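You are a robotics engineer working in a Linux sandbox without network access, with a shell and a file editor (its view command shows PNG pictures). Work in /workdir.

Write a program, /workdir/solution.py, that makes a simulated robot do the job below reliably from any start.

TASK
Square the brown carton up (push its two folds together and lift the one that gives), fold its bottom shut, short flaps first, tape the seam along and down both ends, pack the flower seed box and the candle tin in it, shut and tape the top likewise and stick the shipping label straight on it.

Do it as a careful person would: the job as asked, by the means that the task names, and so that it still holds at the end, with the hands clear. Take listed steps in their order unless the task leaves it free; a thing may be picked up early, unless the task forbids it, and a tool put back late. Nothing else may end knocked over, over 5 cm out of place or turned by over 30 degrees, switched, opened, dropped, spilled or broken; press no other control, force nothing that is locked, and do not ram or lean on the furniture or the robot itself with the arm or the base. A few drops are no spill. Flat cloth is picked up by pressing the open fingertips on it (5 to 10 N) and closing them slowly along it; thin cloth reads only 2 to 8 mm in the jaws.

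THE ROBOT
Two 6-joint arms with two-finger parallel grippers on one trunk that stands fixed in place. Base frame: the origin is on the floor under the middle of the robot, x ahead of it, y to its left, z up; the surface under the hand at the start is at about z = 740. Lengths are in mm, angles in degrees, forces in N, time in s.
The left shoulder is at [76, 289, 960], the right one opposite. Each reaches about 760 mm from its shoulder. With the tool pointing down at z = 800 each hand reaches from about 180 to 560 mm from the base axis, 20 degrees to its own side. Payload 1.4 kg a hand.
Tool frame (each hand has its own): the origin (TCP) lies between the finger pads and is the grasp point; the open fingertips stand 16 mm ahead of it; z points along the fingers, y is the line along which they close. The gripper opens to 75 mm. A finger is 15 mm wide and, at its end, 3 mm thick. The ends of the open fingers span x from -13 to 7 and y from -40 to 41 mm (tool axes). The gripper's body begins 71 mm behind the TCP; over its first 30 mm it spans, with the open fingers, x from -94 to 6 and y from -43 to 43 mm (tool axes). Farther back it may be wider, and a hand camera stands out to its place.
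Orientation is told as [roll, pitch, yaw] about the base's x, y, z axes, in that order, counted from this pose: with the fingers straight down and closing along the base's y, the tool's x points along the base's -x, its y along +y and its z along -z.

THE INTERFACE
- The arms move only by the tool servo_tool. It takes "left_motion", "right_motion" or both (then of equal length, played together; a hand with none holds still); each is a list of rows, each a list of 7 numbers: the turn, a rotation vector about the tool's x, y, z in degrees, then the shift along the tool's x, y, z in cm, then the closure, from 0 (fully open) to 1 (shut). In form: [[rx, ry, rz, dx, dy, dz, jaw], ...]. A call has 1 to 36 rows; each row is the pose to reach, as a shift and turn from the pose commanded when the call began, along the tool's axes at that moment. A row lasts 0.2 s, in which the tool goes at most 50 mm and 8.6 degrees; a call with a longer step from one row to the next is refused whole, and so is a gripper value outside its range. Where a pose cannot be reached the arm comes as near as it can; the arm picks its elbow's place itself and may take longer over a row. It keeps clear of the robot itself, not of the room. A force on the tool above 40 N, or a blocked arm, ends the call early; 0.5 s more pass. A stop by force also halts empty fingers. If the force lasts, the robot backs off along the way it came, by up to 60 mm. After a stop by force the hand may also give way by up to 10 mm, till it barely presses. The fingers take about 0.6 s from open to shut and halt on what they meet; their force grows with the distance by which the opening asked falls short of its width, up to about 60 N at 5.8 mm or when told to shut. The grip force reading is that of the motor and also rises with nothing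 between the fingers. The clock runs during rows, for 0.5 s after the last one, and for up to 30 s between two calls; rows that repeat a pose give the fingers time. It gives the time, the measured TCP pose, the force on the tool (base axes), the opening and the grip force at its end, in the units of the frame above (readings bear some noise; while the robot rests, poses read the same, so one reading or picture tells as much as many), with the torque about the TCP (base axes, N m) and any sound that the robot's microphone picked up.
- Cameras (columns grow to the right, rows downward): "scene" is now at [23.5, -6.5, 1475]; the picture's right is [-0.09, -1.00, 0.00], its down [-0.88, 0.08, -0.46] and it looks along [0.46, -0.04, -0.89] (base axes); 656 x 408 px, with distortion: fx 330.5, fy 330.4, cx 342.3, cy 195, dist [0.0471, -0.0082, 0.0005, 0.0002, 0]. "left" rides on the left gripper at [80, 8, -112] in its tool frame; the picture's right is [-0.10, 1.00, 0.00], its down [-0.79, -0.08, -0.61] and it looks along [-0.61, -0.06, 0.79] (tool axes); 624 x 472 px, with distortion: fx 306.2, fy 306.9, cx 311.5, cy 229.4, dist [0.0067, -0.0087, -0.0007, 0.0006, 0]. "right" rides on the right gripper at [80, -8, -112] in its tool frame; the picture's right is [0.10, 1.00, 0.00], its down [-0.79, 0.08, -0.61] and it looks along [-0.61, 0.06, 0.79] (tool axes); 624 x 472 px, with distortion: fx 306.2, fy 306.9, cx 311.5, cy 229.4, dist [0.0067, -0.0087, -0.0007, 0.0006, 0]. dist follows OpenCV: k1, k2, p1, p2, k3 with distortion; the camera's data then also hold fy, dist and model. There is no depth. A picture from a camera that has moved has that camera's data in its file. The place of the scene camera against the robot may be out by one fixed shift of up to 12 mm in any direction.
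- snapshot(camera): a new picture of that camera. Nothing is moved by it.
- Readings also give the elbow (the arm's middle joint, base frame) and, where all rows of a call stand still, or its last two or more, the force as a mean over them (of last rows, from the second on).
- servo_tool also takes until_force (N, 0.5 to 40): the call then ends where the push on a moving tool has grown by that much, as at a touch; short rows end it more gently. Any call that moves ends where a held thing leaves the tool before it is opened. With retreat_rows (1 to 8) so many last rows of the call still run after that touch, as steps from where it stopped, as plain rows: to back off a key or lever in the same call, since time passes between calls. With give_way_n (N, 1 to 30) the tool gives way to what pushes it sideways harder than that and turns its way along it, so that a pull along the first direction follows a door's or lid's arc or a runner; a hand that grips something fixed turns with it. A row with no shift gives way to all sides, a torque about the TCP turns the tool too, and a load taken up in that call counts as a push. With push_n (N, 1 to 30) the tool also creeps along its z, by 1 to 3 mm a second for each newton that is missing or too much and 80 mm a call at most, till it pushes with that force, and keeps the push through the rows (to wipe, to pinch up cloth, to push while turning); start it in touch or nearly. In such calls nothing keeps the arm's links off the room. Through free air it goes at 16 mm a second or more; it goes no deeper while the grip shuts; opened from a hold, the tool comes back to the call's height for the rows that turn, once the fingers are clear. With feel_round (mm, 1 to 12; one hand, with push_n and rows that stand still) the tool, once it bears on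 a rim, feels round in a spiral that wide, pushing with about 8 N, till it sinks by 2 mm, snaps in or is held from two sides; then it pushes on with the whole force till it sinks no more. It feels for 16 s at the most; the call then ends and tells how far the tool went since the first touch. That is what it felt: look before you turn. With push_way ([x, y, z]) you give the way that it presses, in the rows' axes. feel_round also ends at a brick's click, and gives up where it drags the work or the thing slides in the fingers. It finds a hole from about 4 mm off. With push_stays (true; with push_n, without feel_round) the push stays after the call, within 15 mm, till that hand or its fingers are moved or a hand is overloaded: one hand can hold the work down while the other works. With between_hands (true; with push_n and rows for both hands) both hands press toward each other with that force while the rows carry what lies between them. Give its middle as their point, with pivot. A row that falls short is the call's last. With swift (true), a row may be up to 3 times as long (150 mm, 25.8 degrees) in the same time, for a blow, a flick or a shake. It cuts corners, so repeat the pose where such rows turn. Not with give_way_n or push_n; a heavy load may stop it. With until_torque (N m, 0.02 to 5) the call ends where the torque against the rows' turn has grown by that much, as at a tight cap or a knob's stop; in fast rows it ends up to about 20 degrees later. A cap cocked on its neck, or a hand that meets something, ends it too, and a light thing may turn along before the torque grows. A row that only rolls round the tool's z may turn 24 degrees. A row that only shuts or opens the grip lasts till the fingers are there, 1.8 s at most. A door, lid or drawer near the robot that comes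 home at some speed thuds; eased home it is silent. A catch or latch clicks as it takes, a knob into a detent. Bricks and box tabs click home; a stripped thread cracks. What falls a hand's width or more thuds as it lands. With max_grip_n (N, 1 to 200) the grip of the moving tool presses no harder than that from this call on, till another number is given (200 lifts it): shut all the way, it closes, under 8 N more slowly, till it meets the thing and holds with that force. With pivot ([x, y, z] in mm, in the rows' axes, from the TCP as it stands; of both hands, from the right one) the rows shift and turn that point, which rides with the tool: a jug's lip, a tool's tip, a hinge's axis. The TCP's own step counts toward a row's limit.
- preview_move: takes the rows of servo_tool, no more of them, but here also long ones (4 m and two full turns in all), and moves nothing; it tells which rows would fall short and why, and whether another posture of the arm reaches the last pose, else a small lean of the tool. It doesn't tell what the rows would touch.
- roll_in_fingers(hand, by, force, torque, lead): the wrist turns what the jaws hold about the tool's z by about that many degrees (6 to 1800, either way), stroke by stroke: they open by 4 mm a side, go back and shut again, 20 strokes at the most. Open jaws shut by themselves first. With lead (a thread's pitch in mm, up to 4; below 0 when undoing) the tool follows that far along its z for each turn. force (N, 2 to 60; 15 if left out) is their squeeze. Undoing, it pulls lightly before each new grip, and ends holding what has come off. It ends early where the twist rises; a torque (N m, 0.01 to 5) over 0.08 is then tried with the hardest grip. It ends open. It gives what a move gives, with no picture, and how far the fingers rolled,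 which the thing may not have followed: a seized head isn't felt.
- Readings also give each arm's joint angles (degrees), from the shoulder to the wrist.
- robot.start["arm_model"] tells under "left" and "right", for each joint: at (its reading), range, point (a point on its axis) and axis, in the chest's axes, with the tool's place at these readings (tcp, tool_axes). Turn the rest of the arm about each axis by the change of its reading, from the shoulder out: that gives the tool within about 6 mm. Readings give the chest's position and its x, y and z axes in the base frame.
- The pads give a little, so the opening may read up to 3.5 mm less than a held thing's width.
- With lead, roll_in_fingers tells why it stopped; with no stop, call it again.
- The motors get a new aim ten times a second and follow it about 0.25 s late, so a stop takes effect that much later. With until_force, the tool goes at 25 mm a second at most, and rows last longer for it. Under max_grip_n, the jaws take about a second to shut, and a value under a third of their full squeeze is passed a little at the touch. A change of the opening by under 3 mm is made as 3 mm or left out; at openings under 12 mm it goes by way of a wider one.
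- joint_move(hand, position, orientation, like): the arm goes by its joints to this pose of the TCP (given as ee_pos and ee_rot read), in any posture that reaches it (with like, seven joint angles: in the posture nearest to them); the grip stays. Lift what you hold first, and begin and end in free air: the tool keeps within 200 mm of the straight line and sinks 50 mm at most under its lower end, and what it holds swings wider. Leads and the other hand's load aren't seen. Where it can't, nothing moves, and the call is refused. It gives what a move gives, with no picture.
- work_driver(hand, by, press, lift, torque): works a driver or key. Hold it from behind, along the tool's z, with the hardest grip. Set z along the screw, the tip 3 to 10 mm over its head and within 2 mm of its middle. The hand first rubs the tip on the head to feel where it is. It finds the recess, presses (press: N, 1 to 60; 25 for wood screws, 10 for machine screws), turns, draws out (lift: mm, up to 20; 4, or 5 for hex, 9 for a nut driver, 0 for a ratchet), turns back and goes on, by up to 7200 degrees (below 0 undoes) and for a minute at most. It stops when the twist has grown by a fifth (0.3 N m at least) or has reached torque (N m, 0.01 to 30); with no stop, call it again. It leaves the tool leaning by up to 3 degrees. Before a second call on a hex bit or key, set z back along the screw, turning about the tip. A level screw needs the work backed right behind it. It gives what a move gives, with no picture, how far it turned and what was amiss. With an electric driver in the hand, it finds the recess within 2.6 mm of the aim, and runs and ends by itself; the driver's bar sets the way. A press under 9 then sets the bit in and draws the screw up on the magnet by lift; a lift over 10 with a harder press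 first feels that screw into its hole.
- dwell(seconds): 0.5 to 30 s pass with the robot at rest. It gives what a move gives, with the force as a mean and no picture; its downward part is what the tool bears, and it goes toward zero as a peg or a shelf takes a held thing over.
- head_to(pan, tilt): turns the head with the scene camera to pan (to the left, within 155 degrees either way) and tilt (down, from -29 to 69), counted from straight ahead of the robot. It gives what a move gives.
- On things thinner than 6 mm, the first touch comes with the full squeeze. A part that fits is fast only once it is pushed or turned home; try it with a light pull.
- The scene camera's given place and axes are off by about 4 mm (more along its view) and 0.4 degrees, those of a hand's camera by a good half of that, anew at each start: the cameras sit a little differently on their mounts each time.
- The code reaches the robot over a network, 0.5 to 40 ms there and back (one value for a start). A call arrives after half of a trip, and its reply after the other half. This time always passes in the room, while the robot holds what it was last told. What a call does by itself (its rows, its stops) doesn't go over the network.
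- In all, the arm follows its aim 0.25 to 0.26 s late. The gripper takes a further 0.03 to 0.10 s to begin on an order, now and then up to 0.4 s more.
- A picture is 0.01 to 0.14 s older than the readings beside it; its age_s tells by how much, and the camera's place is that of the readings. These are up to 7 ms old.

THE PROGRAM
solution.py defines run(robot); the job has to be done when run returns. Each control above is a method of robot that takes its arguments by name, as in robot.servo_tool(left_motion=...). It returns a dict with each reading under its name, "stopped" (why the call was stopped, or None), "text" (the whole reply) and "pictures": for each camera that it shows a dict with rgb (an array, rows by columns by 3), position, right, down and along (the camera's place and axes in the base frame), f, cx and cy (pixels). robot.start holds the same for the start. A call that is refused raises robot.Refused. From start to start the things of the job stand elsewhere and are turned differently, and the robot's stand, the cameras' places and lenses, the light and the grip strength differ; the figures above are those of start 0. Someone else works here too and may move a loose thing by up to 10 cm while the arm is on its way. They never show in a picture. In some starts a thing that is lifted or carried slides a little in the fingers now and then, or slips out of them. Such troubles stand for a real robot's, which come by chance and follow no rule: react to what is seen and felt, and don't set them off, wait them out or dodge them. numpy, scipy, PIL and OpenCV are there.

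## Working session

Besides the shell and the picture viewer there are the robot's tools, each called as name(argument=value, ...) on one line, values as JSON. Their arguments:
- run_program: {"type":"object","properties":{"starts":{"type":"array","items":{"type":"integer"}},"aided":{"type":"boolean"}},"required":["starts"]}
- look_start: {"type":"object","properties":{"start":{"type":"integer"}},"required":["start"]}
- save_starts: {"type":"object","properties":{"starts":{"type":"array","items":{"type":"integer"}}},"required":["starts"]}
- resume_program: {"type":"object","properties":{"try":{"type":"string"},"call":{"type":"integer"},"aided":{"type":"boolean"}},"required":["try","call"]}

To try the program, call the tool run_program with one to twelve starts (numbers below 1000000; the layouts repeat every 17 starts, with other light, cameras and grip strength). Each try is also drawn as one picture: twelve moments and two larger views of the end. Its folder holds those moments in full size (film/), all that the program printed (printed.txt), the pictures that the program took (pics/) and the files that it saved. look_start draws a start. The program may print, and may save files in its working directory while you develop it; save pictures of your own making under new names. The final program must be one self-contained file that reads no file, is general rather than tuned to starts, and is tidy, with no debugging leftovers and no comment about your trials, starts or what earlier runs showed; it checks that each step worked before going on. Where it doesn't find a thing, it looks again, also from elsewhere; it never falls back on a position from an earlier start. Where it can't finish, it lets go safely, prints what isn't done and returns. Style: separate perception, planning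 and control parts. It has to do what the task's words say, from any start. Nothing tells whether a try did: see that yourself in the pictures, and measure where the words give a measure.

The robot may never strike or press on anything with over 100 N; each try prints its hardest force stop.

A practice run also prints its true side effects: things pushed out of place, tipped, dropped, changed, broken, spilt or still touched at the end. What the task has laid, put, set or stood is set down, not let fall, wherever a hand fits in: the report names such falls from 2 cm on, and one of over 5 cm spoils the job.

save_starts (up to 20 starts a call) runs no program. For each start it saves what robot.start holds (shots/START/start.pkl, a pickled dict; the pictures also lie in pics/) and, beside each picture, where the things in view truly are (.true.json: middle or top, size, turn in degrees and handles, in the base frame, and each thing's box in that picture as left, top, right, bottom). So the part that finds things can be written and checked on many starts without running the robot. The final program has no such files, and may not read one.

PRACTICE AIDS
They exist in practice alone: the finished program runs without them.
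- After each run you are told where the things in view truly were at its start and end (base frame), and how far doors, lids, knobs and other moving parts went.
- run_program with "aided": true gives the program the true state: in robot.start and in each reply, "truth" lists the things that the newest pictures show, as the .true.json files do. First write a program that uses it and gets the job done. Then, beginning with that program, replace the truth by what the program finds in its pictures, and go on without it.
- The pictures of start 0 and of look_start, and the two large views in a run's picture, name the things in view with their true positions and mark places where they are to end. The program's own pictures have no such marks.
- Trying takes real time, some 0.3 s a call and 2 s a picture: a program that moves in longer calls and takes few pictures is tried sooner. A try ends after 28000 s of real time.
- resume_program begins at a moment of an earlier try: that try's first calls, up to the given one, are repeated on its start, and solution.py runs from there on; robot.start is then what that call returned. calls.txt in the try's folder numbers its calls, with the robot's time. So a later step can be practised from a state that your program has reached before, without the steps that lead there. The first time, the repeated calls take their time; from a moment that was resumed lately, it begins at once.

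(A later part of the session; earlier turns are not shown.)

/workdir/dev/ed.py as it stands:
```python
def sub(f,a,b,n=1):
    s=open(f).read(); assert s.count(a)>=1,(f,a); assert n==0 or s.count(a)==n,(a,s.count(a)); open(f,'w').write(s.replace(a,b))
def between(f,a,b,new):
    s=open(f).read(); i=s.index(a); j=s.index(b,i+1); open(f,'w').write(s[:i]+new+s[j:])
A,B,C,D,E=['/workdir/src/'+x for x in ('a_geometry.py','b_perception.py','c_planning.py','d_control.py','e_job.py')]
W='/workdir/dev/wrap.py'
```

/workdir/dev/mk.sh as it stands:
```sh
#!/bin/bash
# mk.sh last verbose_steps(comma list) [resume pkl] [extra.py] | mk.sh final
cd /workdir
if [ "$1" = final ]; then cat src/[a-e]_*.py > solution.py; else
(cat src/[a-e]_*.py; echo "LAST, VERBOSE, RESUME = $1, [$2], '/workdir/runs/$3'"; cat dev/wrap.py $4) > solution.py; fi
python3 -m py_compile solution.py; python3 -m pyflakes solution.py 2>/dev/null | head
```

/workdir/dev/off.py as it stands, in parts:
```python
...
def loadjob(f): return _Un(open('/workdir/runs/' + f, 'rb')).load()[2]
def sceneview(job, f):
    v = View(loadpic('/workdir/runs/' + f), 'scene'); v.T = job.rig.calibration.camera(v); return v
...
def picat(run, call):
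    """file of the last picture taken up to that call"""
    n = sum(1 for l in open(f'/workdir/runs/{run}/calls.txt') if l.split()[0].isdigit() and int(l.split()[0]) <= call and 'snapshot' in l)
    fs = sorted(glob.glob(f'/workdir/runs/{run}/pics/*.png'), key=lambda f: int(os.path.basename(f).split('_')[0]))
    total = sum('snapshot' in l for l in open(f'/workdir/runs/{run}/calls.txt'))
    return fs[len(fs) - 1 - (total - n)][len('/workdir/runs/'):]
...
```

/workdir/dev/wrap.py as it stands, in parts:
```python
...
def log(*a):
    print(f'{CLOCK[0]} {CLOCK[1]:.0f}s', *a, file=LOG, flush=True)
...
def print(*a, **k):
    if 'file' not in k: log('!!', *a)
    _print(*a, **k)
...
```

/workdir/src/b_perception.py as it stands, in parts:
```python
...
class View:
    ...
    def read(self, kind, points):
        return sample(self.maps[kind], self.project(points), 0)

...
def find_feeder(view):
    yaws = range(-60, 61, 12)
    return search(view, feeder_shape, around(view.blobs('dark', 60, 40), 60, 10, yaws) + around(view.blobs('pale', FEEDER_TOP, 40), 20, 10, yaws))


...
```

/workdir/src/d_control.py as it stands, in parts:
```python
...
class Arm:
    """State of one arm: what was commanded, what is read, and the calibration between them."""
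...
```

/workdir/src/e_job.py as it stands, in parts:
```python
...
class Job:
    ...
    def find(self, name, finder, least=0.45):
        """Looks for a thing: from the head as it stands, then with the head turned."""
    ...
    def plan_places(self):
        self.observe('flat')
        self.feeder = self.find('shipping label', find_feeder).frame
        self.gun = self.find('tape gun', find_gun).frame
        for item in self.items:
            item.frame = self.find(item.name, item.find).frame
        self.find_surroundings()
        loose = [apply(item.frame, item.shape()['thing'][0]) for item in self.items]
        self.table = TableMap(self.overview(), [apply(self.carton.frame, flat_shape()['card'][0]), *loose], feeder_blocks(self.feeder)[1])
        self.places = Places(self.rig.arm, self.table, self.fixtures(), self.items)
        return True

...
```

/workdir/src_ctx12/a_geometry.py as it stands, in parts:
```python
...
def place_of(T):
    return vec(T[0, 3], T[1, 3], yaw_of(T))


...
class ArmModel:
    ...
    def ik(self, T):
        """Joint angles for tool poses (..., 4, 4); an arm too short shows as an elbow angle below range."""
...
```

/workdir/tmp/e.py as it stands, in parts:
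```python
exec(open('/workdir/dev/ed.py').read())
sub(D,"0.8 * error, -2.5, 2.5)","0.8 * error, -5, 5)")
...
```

```bash
cd /workdir && sed -n 60,140p dev/wrap.py; grep -n "shipping label" runs/093_start60/log.txt; cat > tmp/t.py <<'E'
exec(open('/workdir/dev/off.py').read())
import re
for run in sorted(glob.glob('/workdir/runs/093_*')+glob.glob('/workdir/runs/087_*')):
    run=os.path.basename(run)
    for l in open(f'/workdir/runs/{run}/log.txt'):
        if 'find shipping label' in l:
            c=int(l.split()[0]); job=loadjob(run+'/state3.pkl')
            v=sceneview(job,picat(run,c)); t=time.time(); s=find_feeder(v)
            print(run,c,place_of(s.frame),round(s.quality,2),round(time.time()-t,1),l.split('label')[1].strip()[:70])
E
python3 tmp/t.py
```

```text
traced(Taping, 'roll', lambda t, r, x, z, *a, **k: (round(x), z, (t.roller() - [0, 0, t.top]).round(), ''.join(w[0] for w in r)))
_find_label, _plan_label = find_label, plan_label
def find_label(v, f):
    r = _find_label(v, f); log('label', place_of(r), 'z', round(r[2, 3] - TABLE, 1)); return r
_refine, _tape_length, _find_roller = refine, tape_length, find_roller
def tape_length(*a):
    r = _tape_length(*a); log('tape length', round(r - LONG)); return r
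def find_roller(*a):
    r = _find_roller(*a); log('roller off', r); return r
def refine(*a, **k):
    r = _refine(*a, **k)
    import sys
    if sys._getframe(1).f_code.co_name in ('confirm', 'approach', 'descend', 'find_roller'): log('  refit', f'q{r.quality:.2f} d{apart(r.frame, a[2]):.0f}')
    return r
STEP = [0]
def ints(v): return ','.join(str(int(round(x))) for x in v)
traced(Rig, 'play', lambda g, r, paths, *a, **k: [f"{h[0].upper()} {ints(apply(g.arm[h].pose, g.arm[h].point))} lag {ints(g.arm[h].lag)} F {ints(g.robot.forces[h])} |" for h in paths] if STEP[0] in VERBOSE else None)
def touch(g, r, paths, *a, **k):
    tips = {h: apply(g.arm[h].goal, (1.5, 0, 15))[2] - TABLE for h in paths}
    if len(paths) == 2 and max(tips.values()) < 2 and g.left.push[2] < -1.5:
        return ['TOUCH'] + [(apply(g.arm[h].pose, (1.5, 0, 15)) - apply(g.arm[h].goal, (1.5, 0, 15)) * (1, 1, 0) - TABLE * Z) for h in HANDS]
traced(Rig, 'play', touch)
_settle = Rig.settle
def settle(g, *hs, **k):
    try: _settle(g, *hs, **k)
    except Trouble: log('settle', *[(h, ints(g.arm[h].goal[:3, 3]), 'lag', ints(g.arm[h].lag), ints(g.arm[h].q - g.arm[h].offset)) for h in hs]); raise
Rig.settle = settle
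_print = print
def print(*a, **k):
    if 'file' not in k: log('!!', *a)
    _print(*a, **k)
class Pick(pickle.Pickler):
    def persistent_id(s, o):
        if isinstance(o, Proxy): return 'robot'
        if callable(o) and getattr(o, '__name__', '') in globals() and not isinstance(o, type): return o.__name__
        if isinstance(o, type) and globals().get(o.__name__) is o: return o.__name__
        if isinstance(o, View): return 'None'
def run(robot):
    robot = Proxy(robot); first = 0
    if robot.start['time_s'] > 0.5:
        class Un(pickle.Unpickler):
            def persistent_load(s, n): return robot if n == 'robot' else None if n == 'None' else globals()[n]
        first, CLOCK[:], job = Un(open(RESUME, 'rb')).load()
        fresh = make_items()
        for a, b in zip(job.items, fresh): a.way, a.lean, a.force, a.off_middle = b.way, b.lean, b.force, b.off_middle
        if first <= 6: job.rig.calibration.tips = {}
        job.rest = dict(PARK)
        job.__dict__.setdefault('clutter', []); job.__dict__.setdefault('short_leans', (0, 0)); job.__dict__.setdefault('label_pressed', False)
        if 'fixup' in globals(): fixup(job)
    else:
        job = Job(robot)
    steps = job.steps()
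    for i, (name, step) in list(enumerate(steps))[first:LAST]:
        Pick(open(f'state{i}.pkl', 'wb')).dump((i, CLOCK, job))
        STEP[0] = i; log('== step', i, name); _print(f'[{i}:{CLOCK[0]}]', end=' ')
        try:
            if not job.attempt(step):
                print('not done:', name); return
        except Exception:
            print(traceback.format_exc()[-700:]); return
    Pick(open(f'state{i + 1}.pkl', 'wb')).dump((i + 1, CLOCK, job))
    print('end', CLOCK)
11:51 69s find shipping label [591.4  66.6 -23.7] [] q0.92 true [ 595.   63. -113.]
320:1159 1172s !! trouble: the shipping label is not to be seen
326:1167 1179s find shipping label [594.2  63.9 -24.1] [] q0.91 true [ 595.   63. -114.]
328:1178 1189s approach left shipping label [592.   64.2 -22.3]
087_start48 51 [656.1  19.3  -4.5] 0.94 0.2 [656.1  19.3  -4.5] [] q0.94 true [657.  19. -95.]
087_start48 1161 [656.3  19.5  -4.8] 0.94 0.2 [657.1  17.5  -4.6] [] q0.94 true [657.  19. -95.]
087_start48 1272 [655.9  19.4  -4.7] 0.94 0.2 [657.1  17.4  -4.6] [] q0.94 true [657.  19. -95.]
087_start48 1377 [656.4  19.3  -4.2] 0.93 0.2 [657.5  17.2  -4.3] [] q0.93 true [657.  19. -95.]
087_start49 53 [535.3 190.  -10.7] 0.92 0.2 [535.3 190.  -10.7] [] q0.92 true [ 537.  191. -100.]
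087_start49 1090 [536.2 189.8 -10.3] 0.92 0.2 [535.5 189.1 -10.3] [] q0.92 true [ 537.  191. -100.]
087_start51 51 [518.2 142.3 -24.7] 0.9 0.2 [518.2 142.3 -24.7] [] q0.90 true [ 522.  143. -114.]
087_start51 1157 [518.4 142.  -24.2] 0.9 0.2 [519.  141.8 -24.4] [] q0.90 true [ 522.  143. -114.]
087_start52 52 [673.7  48.  -25.1] 0.92 0.2 [673.6  48.2 -25.4] [] q0.93 true [ 673.   47. -116.]
087_start55 51 [565.2  92.  -32.9] 0.92 0.2 [565.9  91.6 -32.9] [] q0.92 true [ 567.   91. -122.]
087_start57 51 [432.1 126.3  36.3] 0.92 0.2 [431.7 126.1  36.3] [] q0.92 true [433. 127. -54.]
087_start57 989 [431.9 126.6  36.7] 0.92 0.2 [431.9 126.6  36.1] [] q0.92 true [433. 127. -54.]
093_start58 52 [618.6  60.1   8.3] 0.93 0.3 [618.6  60.1   8.3] [] q0.93 true [621.  59. -82.]
093_start58 1049 [618.7  60.1   8.2] 0.92 0.3 [619.8  58.9   8. ] [] q0.92 true [621.  59. -82.]
093_start58 1084 [618.5  60.    8.2] 0.93 0.3 [619.7  58.9   7.9] [] q0.93 true [621.  59. -82.]
093_start58 1121 [618.8  60.    8.1] 0.92 0.2 [619.8  59.    8. ] [] q0.92 true [621.  59. -82.]
093_start58 1156 [618.6  60.1   8. ] 0.92 0.2 [619.7  59.    7.7] [] q0.92 true [621.  59. -82.]
093_start58 1191 [619.   60.1   8.2] 0.92 0.3 [619.5  58.8   8.1] [] q0.93 true [621.  59. -82.]
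093_start59 51 [569.  124.1   9.3] 0.93 0.2 [568.6 124.    9.3] [] q0.93 true [572. 125. -81.]
093_start59 1106 [569.  124.1   9.2] 0.93 0.2 [568.1 124.9   9.3] [] q0.93 true [572. 125. -81.]
093_start60 51 [592.   66.5 -23.5] 0.92 0.2 [591.4  66.6 -23.7] [] q0.92 true [ 595.   63. -113.]
093_start60 1167 [593.6  67.3 -23.9] 0.9 0.2 [594.2  63.9 -24.1] [] q0.91 true [ 595.   63. -114.]
093_start61 51 [524.5 114.4  13.5] 0.93 0.2 [524.5 114.4  13.5] [] q0.93 true [525. 116. -76.]
093_start62 52 [526.4 144.9 -22.6] 0.92 0.2 [526.4 144.9 -22.6] [] q0.92 true [ 528.  145. -112.]
093_start63 51 [592.2  70.    4.1] 0.92 0.3 [592.2  70.    4.5] [] q0.92 true [593.  71. -86.]
093_start63 1101 [591.8  70.2   4.1] 0.92 0.2 [590.3  70.1   3.9] [] q0.92 true [593.  71. -86.]
093_start69 52 [673.5  46.6 -25.2] 0.92 0.2 [673.5  46.6 -25.2] [] q0.92 true [ 673.   47. -116.]
093_start69 1083 [673.5  46.6 -25.5] 0.92 0.2 [672.1  45.5 -25.5] [] q0.92 true [ 673.   47. -116.]
093_start72 51 [564.6  90.8 -32.2] 0.92 0.2 [565.   90.6 -32.3] [] q0.92 true [ 567.   91. -122.]
093_start72 1101 [565.2  90.8 -32.8] 0.92 0.3 [564.8  90.9 -33.1] [] q0.91 true [ 567.   91. -122.]
```

```bash
cd /workdir && sed -n 312,326p runs/093_start60/log.txt | cut -c1-150; cat > tmp/t.py <<'E'
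exec(open('/workdir/dev/off.py').read())
run='093_start60'; job=loadjob(run+'/state16.pkl')
for c in (1148,1151,1153,1155,1157):
    f=picat(run,c); v=sceneview(job,f); s=find_feeder(v); print(f,place_of(s.frame),round(s.quality,2))
E
python3 tmp/t.py; python3 - <<'E'
exec(open('/workdir/dev/ed.py').read())
sub(E,"self.find('shipping label', find_feeder)","self.find('shipping label', find_feeder, 0.6)",2)
E
dev/mk.sh 17 "" 093_start58/state16.pkl
```

```text
1150 1162s tape length 67
1150 1162s find tape gun [ 545.5 -587.7    7.6] [] q0.72
1150 1162s == step 16 stick the label on
1150 1162s find carton [ 436.  -112.7   14.5] [90. 86. 81. 84.] q0.96
1152 1166s    pic RT=91 w=90 c[459, -187, 792] y-165 t90
1154 1167s    pic RT=91 w=90 c[459, -187, 792] y-165 t90
1156 1169s    pic RT=91 w=90 c[459, -187, 792] y-165 t90
1158 1170s    pic RT=91 w=90 c[459, -187, 792] y-165 t90
1159 1172s !! trouble: the shipping label is not to be seen
1160 1172s    pic RT=91 w=90 c[459, -187, 792] y-165 t90
1160 1172s find carton [ 436.1 -112.5   14.6] [91. 87. 81. 84.] q0.96
1162 1174s    pic RT=91 w=90 c[459, -187, 792] y-165 t90
1164 1176s    pic RT=91 w=90 c[459, -187, 792] y-165 t90
1166 1178s    pic RT=91 w=90 c[459, -187, 792] y-165 t90
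1167 1179s find shipping label [594.2  63.9 -24.1] [] q0.91 true [ 595.   63. -114.]
093_start60/pics/1064_scene.png [592.8  63.7 -23.9] 0.89
093_start60/pics/1192_scene.png [592.5  64.  -23.9] 0.92
093_start60/pics/1194_scene.png [592.5  63.9 -23.7] 0.91
093_start60/pics/1196_scene.png [590.7  62.8 -23.1] 0.92
093_start60/pics/1198_scene.png [593.9  64.1 -24.1] 0.91
```

resume_program(try="093_start58", call=1049, aided=true)

```text
start 58: the program ran to its end; ended at 1198 s after 95 calls; force stops 0; side effects: wo label is still touched; picture: runs/095_start58/film.png
truly, at the start (base frame, mm): brown carton middle [439.0, -166.0, 742.0], turned -104.0 degrees; flower seed box middle [393.0, 54.0, 760.0], turned -5.0 degrees; brown carton inside top [396.0, -155.0, 818.0], turned -104.0 degrees; candle tin middle [365.0, 161.0, 761.0], turned 73.0 degrees; shipping label middle [621.0, 59.0, 815.0], turned -82.0 degrees; brown carton front bottom flap middle [353.0, -144.0, 742.0], turned to 0.0 degrees (shut 90.0, open 0.0); spare tape roll middle [435.0, 305.0, 764.0], turned -90.0 degrees; brown carton left bottom flap middle [365.0, -111.0, 748.0], turned to 0.0 degrees (shut 90.0, open 0.0); brown carton back bottom flap middle [315.0, -289.0, 751.0], turned to 0.0 degrees (shut 90.0, open 0.0); brown carton left wall middle [447.0, -132.0, 748.0], turned to 2.0 degrees (shut 90.0, open 0.0); brown carton back wall middle [401.0, -311.0, 751.0], turned to 178.0 degrees (shut 90.0, open 0.0); brown carton left top flap middle [530.0, -153.0, 748.0], turned to 0.0 degrees (shut 90.0, open 0.0); brown carton front top flap middle [525.0, -188.0, 742.0], turned to 0.0 degrees (shut 90.0, open 0.0); brown carton back top flap middle [487.0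, -333.0, 751.0], turned to 0.0 degrees (shut 90.0, open 0.0); label feeder middle [646.0, 63.0, 777.0], turned -82.0 degrees; spare printer roll middle [655.0, 275.0, 780.0], turned -90.0 degrees
truly, at the end (base frame, mm): brown carton middle [461.0, -188.0, 792.0], turned -165.0 degrees; shipping label middle [461.0, -442.0, 977.0], turned -88.0 degrees; spare tape roll middle [435.0, 305.0, 764.0], turned -90.0 degrees; brown carton front top flap middle [451.0, -151.0, 843.0], turned to 90.3 degrees (shut 90.0, open 0.0); green tape gun middle [527.0, -646.0, 769.0], turned -7.0 degrees; brown carton right top flap middle [366.0, -132.0, 839.0], turned to 90.2 degrees (shut 90.0, open 0.0); brown carton right wall middle [330.0, -143.0, 792.0], turned to 87.9 degrees (shut 90.0, open 0.0); brown carton left top flap middle [509.0, -96.0, 839.0], turned to 90.7 degrees (shut 90.0, open 0.0); brown carton front bottom flap middle [451.0, -151.0, 742.0], turned to 90.0 degrees (shut 90.0, open 0.0); brown carton back top flap middle [425.0, -78.0, 843.0], turned to 90.3 degrees (shut 90.0, open 0.0); brown carton left wall middle [546.0, -85.0, 792.0], turned to 87.9 degrees (shut 90.0, open 0.0); brown carton back wall middle [415.0, -41.0, 792.0], turned to 92.1 degrees (shut 90.0, open 0.0)
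truly, parts that move: brown carton front bottom flap turns from 90 (shut) to 0 (open) degrees: 0 at the start, 0 to 90 on the way, 90 at the end; brown carton left bottom flap turns from 90 (shut) to 0 (open) degrees: 0 at the start, 0 to 0 on the way, 0 at the end; brown carton back bottom flap turns from 90 (shut) to 0 (open) degrees: 0 at the start, 0 to 90 on the way, 90 at the end; brown carton left wall turns from 90 (shut) to 0 (open) degrees: 2 at the start, 2 to 87.9 on the way, 87.9 at the end; brown carton back wall turns from 90 (shut) to 0 (open) degrees: 178 at the start, 92.1 to 178 on the way, 92.1 at the end; brown carton left top flap turns from 90 (shut) to 0 (open) degrees: 0 at the start, 0 to 90.7 on the way, 90.7 at the end; brown carton front top flap turns from 90 (shut) to 0 (open) degrees: 0 at the start, 0 to 90.3 on the way, 90.3 at the end; brown carton back top flap turns from 90 (shut) to 0 (open) degrees: 0 at the start, 0 to 90.3 on the way, 90.3 at the end
[16:1049] trouble: the right hand is held up by something
trouble: the right hand is held up by something
trouble: the right hand is held up by something
trouble: the right hand is held up by something
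trouble: the right hand is held up by something
not done: stick the label on
```

```bash
cd /workdir && cut -c1-200 runs/095_start58/log.txt | head -40
```

```text
1049 1089s == step 16 stick the label on
1050 1089s    pic RT=90 w=88 c[461, -188, 792] y-165 t90
1050 1089s find carton [ 435.9 -115.1   14.8] [93. 87. 80. 87.] q0.96
1050 1089s find shipping label [619.8  59.    8.2] [] q0.92 true [621.  59. -82.]
1061 1102s   refit q0.77 d12
1061 1102s approach right shipping label [630.7  63.5   8.3]
1063 1103s label [620.2  60.5   8.1] z 7.3
1077 1113s grip right 0.4
1082 1125s    pic BB=90 BT=90 FT=90 LT=91 RT=90 w=88 c[461, -188, 792] y-165 t90
1082 1125s find carton [ 436.3 -115.2   14.8] [93. 89. 80. 89.] q0.96
1090 1134s settle ('right', '395,-152,940', 'lag', '-6,-6,-9', '48,-3,146,-21,131,-69')
1090 1134s !! trouble: the right hand is held up by something
1097 1140s    pic BB=90 BT=90 FT=90 LT=91 RT=90 w=88 c[461, -188, 792] y-165 t90
1097 1140s find carton [ 436.  -115.2   14.7] [93. 88. 81. 87.] q0.96
1101 1148s settle ('right', '395,-152,940', 'lag', '-6,-6,-7', '48,-3,146,-21,130,-69')
1101 1148s !! trouble: the right hand is held up by something
1108 1154s    pic BB=90 BT=90 FT=90 LT=91 RT=90 w=88 c[461, -188, 792] y-165 t90
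1108 1154s find carton [ 435.9 -115.3   14.8] [93. 88. 80. 89.] q0.96
1114 1162s settle ('right', '395,-152,940', 'lag', '-7,-8,-12', '48,-3,146,-21,130,-68')
1114 1162s !! trouble: the right hand is held up by something
1121 1169s    pic BT=90 FT=90 LT=91 RT=90 w=88 c[461, -188, 792] y-165 t90
1121 1169s find carton [ 435.9 -115.3   14.8] [93. 90. 80. 88.] q0.96
1125 1176s settle ('right', '395,-152,940', 'lag', '-7,-8,-8', '48,-3,146,-21,130,-69')
1125 1176s !! trouble: the right hand is held up by something
1132 1183s    pic BT=90 FT=90 LT=91 RT=90 w=88 c[461, -188, 792] y-165 t90
1132 1183s find carton [ 435.8 -115.2   14.6] [93. 89. 79. 88.] q0.97
1138 1191s settle ('right', '395,-152,940', 'lag', '-6,-6,-9', '48,-3,146,-21,130,-68')
1138 1191s !! trouble: the right hand is held up by something
1144 1198s !! not done: stick the label on
```

View /workdir/runs/095_start58/film.png

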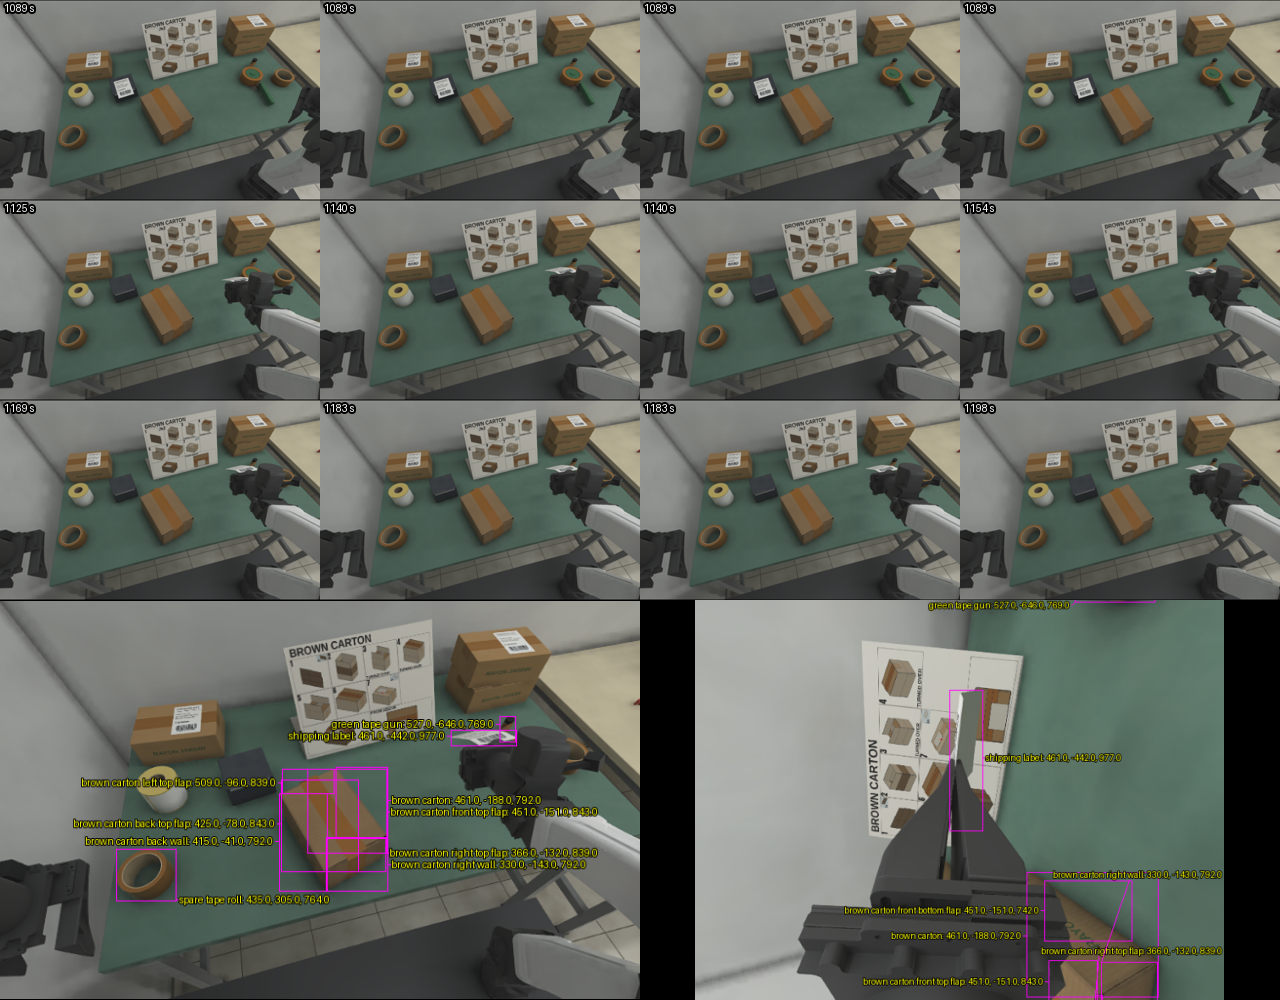

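```bash
cd /workdir && cat > dev/x_learn.py <<'E'
_learn = Arm.learn
def learn(a):
    log('   learn', a.name, 'err', a.model.ik(a.goal) - a.q, 'cmd-q', a.told.ik(a.command) + a.offset - a.q, 'trim', a.trim, 'lead', a.lead); _learn(a)
Arm.learn = learn
E
dev/mk.sh 17 "16" 093_start58/state16.pkl dev/x_learn.py
```

```text
(no output)
```

resume_program(try="093_start58", call=1049)

```text
start 58: the program ran to its end; ended at 1198 s after 93 calls; force stops 0; side effects: wo label is still touched; picture: runs/096_start58/film.png
truly, at the start (base frame, mm): brown carton middle [439.0, -166.0, 742.0], turned -104.0 degrees; flower seed box middle [393.0, 54.0, 760.0], turned -5.0 degrees; brown carton inside top [396.0, -155.0, 818.0], turned -104.0 degrees; candle tin middle [365.0, 161.0, 761.0], turned 73.0 degrees; shipping label middle [621.0, 59.0, 815.0], turned -82.0 degrees; brown carton front bottom flap middle [353.0, -144.0, 742.0], turned to 0.0 degrees (shut 90.0, open 0.0); spare tape roll middle [435.0, 305.0, 764.0], turned -90.0 degrees; brown carton left bottom flap middle [365.0, -111.0, 748.0], turned to 0.0 degrees (shut 90.0, open 0.0); brown carton back bottom flap middle [315.0, -289.0, 751.0], turned to 0.0 degrees (shut 90.0, open 0.0); brown carton left wall middle [447.0, -132.0, 748.0], turned to 2.0 degrees (shut 90.0, open 0.0); brown carton back wall middle [401.0, -311.0, 751.0], turned to 178.0 degrees (shut 90.0, open 0.0); brown carton left top flap middle [530.0, -153.0, 748.0], turned to 0.0 degrees (shut 90.0, open 0.0); brown carton front top flap middle [525.0, -188.0, 742.0], turned to 0.0 degrees (shut 90.0, open 0.0); brown carton back top flap middle [487.0, -333.0, 751.0], turned to 0.0 degrees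 (shut 90.0, open 0.0); label feeder middle [646.0, 63.0, 777.0], turned -82.0 degrees; spare printer roll middle [655.0, 275.0, 780.0], turned -90.0 degrees
truly, at the end (base frame, mm): brown carton middle [461.0, -188.0, 792.0], turned -165.0 degrees; shipping label middle [460.0, -444.0, 977.0], turned -89.0 degrees; spare tape roll middle [435.0, 305.0, 764.0], turned -90.0 degrees; brown carton front top flap middle [451.0, -151.0, 843.0], turned to 90.3 degrees (shut 90.0, open 0.0); green tape gun middle [527.0, -646.0, 769.0], turned -7.0 degrees; brown carton right top flap middle [366.0, -132.0, 839.0], turned to 90.2 degrees (shut 90.0, open 0.0); brown carton right wall middle [330.0, -143.0, 792.0], turned to 87.9 degrees (shut 90.0, open 0.0); brown carton left top flap middle [509.0, -96.0, 839.0], turned to 90.7 degrees (shut 90.0, open 0.0); brown carton front bottom flap middle [451.0, -151.0, 742.0], turned to 90.0 degrees (shut 90.0, open 0.0); brown carton back top flap middle [425.0, -78.0, 843.0], turned to 90.3 degrees (shut 90.0, open 0.0); brown carton left wall middle [546.0, -85.0, 792.0], turned to 87.9 degrees (shut 90.0, open 0.0); brown carton back wall middle [415.0, -41.0, 792.0], turned to 92.1 degrees (shut 90.0, open 0.0); brown carton back bottom flap middle [425.0, -78.0, 742.0], turned to 90.0 degrees (shut 90.0, open 0.0)
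truly, parts that move: brown carton front bottom flap turns from 90 (shut) to 0 (open) degrees: 0 at the start, 0 to 90 on the way, 90 at the end; brown carton left bottom flap turns from 90 (shut) to 0 (open) degrees: 0 at the start, 0 to 0 on the way, 0 at the end; brown carton back bottom flap turns from 90 (shut) to 0 (open) degrees: 0 at the start, 0 to 90 on the way, 90 at the end; brown carton left wall turns from 90 (shut) to 0 (open) degrees: 2 at the start, 2 to 87.9 on the way, 87.9 at the end; brown carton back wall turns from 90 (shut) to 0 (open) degrees: 178 at the start, 92.1 to 178 on the way, 92.1 at the end; brown carton left top flap turns from 90 (shut) to 0 (open) degrees: 0 at the start, 0 to 90.7 on the way, 90.7 at the end; brown carton front top flap turns from 90 (shut) to 0 (open) degrees: 0 at the start, 0 to 90.3 on the way, 90.3 at the end; brown carton back top flap turns from 90 (shut) to 0 (open) degrees: 0 at the start, 0 to 90.3 on the way, 90.3 at the end
[16:1049] trouble: the right hand is held up by something
trouble: the right hand is held up by something
trouble: the right hand is held up by something
trouble: the right hand is held up by something
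trouble: the right hand is held up by something
not done: stick the label on
```

```bash
cd /workdir && cut -c1-220 runs/096_start58/log.txt | head -44
```

```text
1049 1089s == step 16 stick the label on
1050 1089s find carton [ 435.9 -115.1   14.8] [93. 87. 80. 87.] q0.96
1050 1089s find shipping label [619.8  59.    8.2] [] q0.92
1052 1098s play R 536,48,852 lag 5,-3,28 F -2,-3,0 |
1052 1098s    learn right err [-1.2 -2.5 -3.1  5.  -2.9  0.4] cmd-q [-1.1 -1.8 -3.4  5.  -2.4  0.2] trim [-0.1  0.   0.4  0.3  0.1  0.3] lead [ 0.2  0.6 -0.6 -0.3  0.3 -0.4]
1054 1098s play R 535,45,868 lag 6,-1,12 F 0,0,-1 |
1054 1098s    learn right err [-0.7 -0.4 -2.1  1.6 -0.9 -0.1] cmd-q [-1.9 -2.9 -4.9  6.2 -3.4  0.5] trim [-1.  -1.9 -2.1  4.3 -2.2  0.5] lead [-0.2 -0.6 -0.6  0.3 -0.3  0.1]
1056 1099s play R 542,45,883 lag -1,0,-2 F 0,0,0 |
1056 1099s    learn right err [-0.   0.4 -0.6  1.  -0.4  0.1] cmd-q [-1.8 -2.5 -5.1  6.3 -3.6  0.5] trim [-1.5 -2.3 -3.8  5.  -2.9  0.4] lead [-0.2 -0.6 -0.6  0.3 -0.3 -0.1]
1058 1100s play R 541,46,882 lag -1,-1,-2 F -1,-3,-1 |
1061 1102s   refit q0.77 d12
1061 1102s approach right shipping label [630.7  63.5   8.3]
1063 1103s label [620.2  60.5   8.1] z 7.3
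1065 1105s play R 550,55,824 lag -14,-9,-2 F 0,1,0 |
1067 1106s play R 559,58,827 lag -15,-11,-5 F -1,-1,1 |
1067 1106s    learn right err [ 0.5 -2.3  4.7  0.8  0.5  2.2] cmd-q [-1.2 -3.7 -0.3  5.5 -2.3  2.3] trim [-1.6 -1.9 -4.3  5.  -3.2  0.5] lead [-0.2  0.6 -0.6 -0.3  0.3 -0.4]
1069 1107s play R 557,53,820 lag -4,-5,1 F 0,0,0 |
1069 1107s    learn right err [ 0.  -1.2  1.6  1.   0.2  1. ] cmd-q [-1.3 -4.4  0.4  6.3 -2.9  2.9] trim [-1.1 -3.8 -0.6  5.  -2.8  2.3] lead [-0.2  0.6 -0.6  0.3 -0.3 -0.4]
1071 1108s play R 561,48,821 lag -1,1,0 F -1,-1,0 |
1071 1108s    learn right err [ 0.1  0.1 -0.5  1.   0.   0.1] cmd-q [-1.3 -4.1 -0.5  6.3 -2.9  2.8] trim [-1.1 -4.8  0.6  5.  -2.6  3.1] lead [-0.2  0.6 -0.6  0.3 -0.3 -0.4]
1073 1108s play R 570,51,830 lag -3,-1,-9 F -1,0,1 |
1073 1108s    learn right err [ 0.1  0.9 -0.3  1.1 -0.1 -0.1] cmd-q [-1.2 -3.3 -0.6  6.4 -3.   2.7] trim [-1.1 -4.7  0.2  5.  -2.6  3.2] lead [-0.2  0.6 -0.6  0.3 -0.3 -0.4]
1075 1110s play R 580,53,823 lag -3,-2,-2 F -1,-1,1 |
1077 1113s grip right 0.4
1079 1119s play R 517,43,936 lag 10,1,9 F 0,-1,-1 |
1081 1125s play R 412,-432,963 lag 20,-16,10 F 1,0,0 |
1082 1125s find carton [ 435.7 -115.1   14.6] [93. 89. 79. 87.] q0.97
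1084 1131s play R 395,-149,913 lag 12,-2,21 F 0,0,1 |
1084 1131s    learn right err [-2.4 -3.1 -3.2  5.2 -2.3 -3. ] cmd-q [-3.2 -6.5 -2.6  9.8 -4.6  0.5] trim [-1.  -4.   0.   5.  -2.7  3.1] lead [ 0.2  0.6  0.6 -0.3  0.3  0.4]
1086 1132s play R 409,-145,937 lag -3,-7,-4 F 0,-1,0 |
1086 1132s    learn right err [-0.3 -0.2 -1.   4.3  0.5  0.6] cmd-q [-3.4 -5.8 -4.1  9.7 -4.3  0.9] trim [-2.9 -5.  -2.6  5.  -4.5  0.7] lead [-0.2 -0.6 -0.6  0.3 -0.3 -0.4]
1088 1133s play R 411,-147,940 lag -4,-4,-7 F -1,0,-1 |
1088 1133s settle ('right', '395,-152,940', 'lag', '-4,-4,-7', '48,-3,146,-21,131,-68')
1088 1133s !! trouble: the right hand is held up by something
1090 1134s play R 415,-141,950 lag -4,-6,-10 F 0,-1,1 |
1092 1136s play R 377,-145,1005 lag 7,-3,-1 F 0,-1,0 |
1094 1140s play R 419,-440,992 lag 13,-9,-18 F 2,0,0 |
1095 1140s find carton [ 435.7 -115.2   14.6] [93. 89. 79. 87.] q0.97
1097 1146s play R 407,-146,931 lag -1,-5,2 F 0,0,1 |
1097 1146s    learn right err [-0.6 -1.2 -1.2  4.7 -0.4 -0.5] cmd-q [-3.4 -5.6 -3.2  9.4 -4.6  0.6] trim [-2.9 -5.  -2.6  5.  -4.5  0.7] lead [ 0.2  0.6  0.6 -0.3  0.3  0.4]
1099 1147s play R 412,-145,942 lag -5,-7,-8 F 0,1,-1 |
1099 1147s    learn right err [-0.1 -0.1 -0.2  3.9  0.2  0.6] cmd-q [-3.8 -5.7 -4.4  9.3 -4.9  0.6] trim [-3.4 -5.  -3.5  5.  -4.8  0.3] lead [-0.2 -0.6 -0.6  0.3 -0.3 -0.4]
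1101 1148s play R 412,-146,941 lag -5,-6,-8 F 1,0,-2 |
1101 1148s settle ('right', '395,-152,940', 'lag', '-5,-6,-8', '48,-3,146,-20,130,-68')
```

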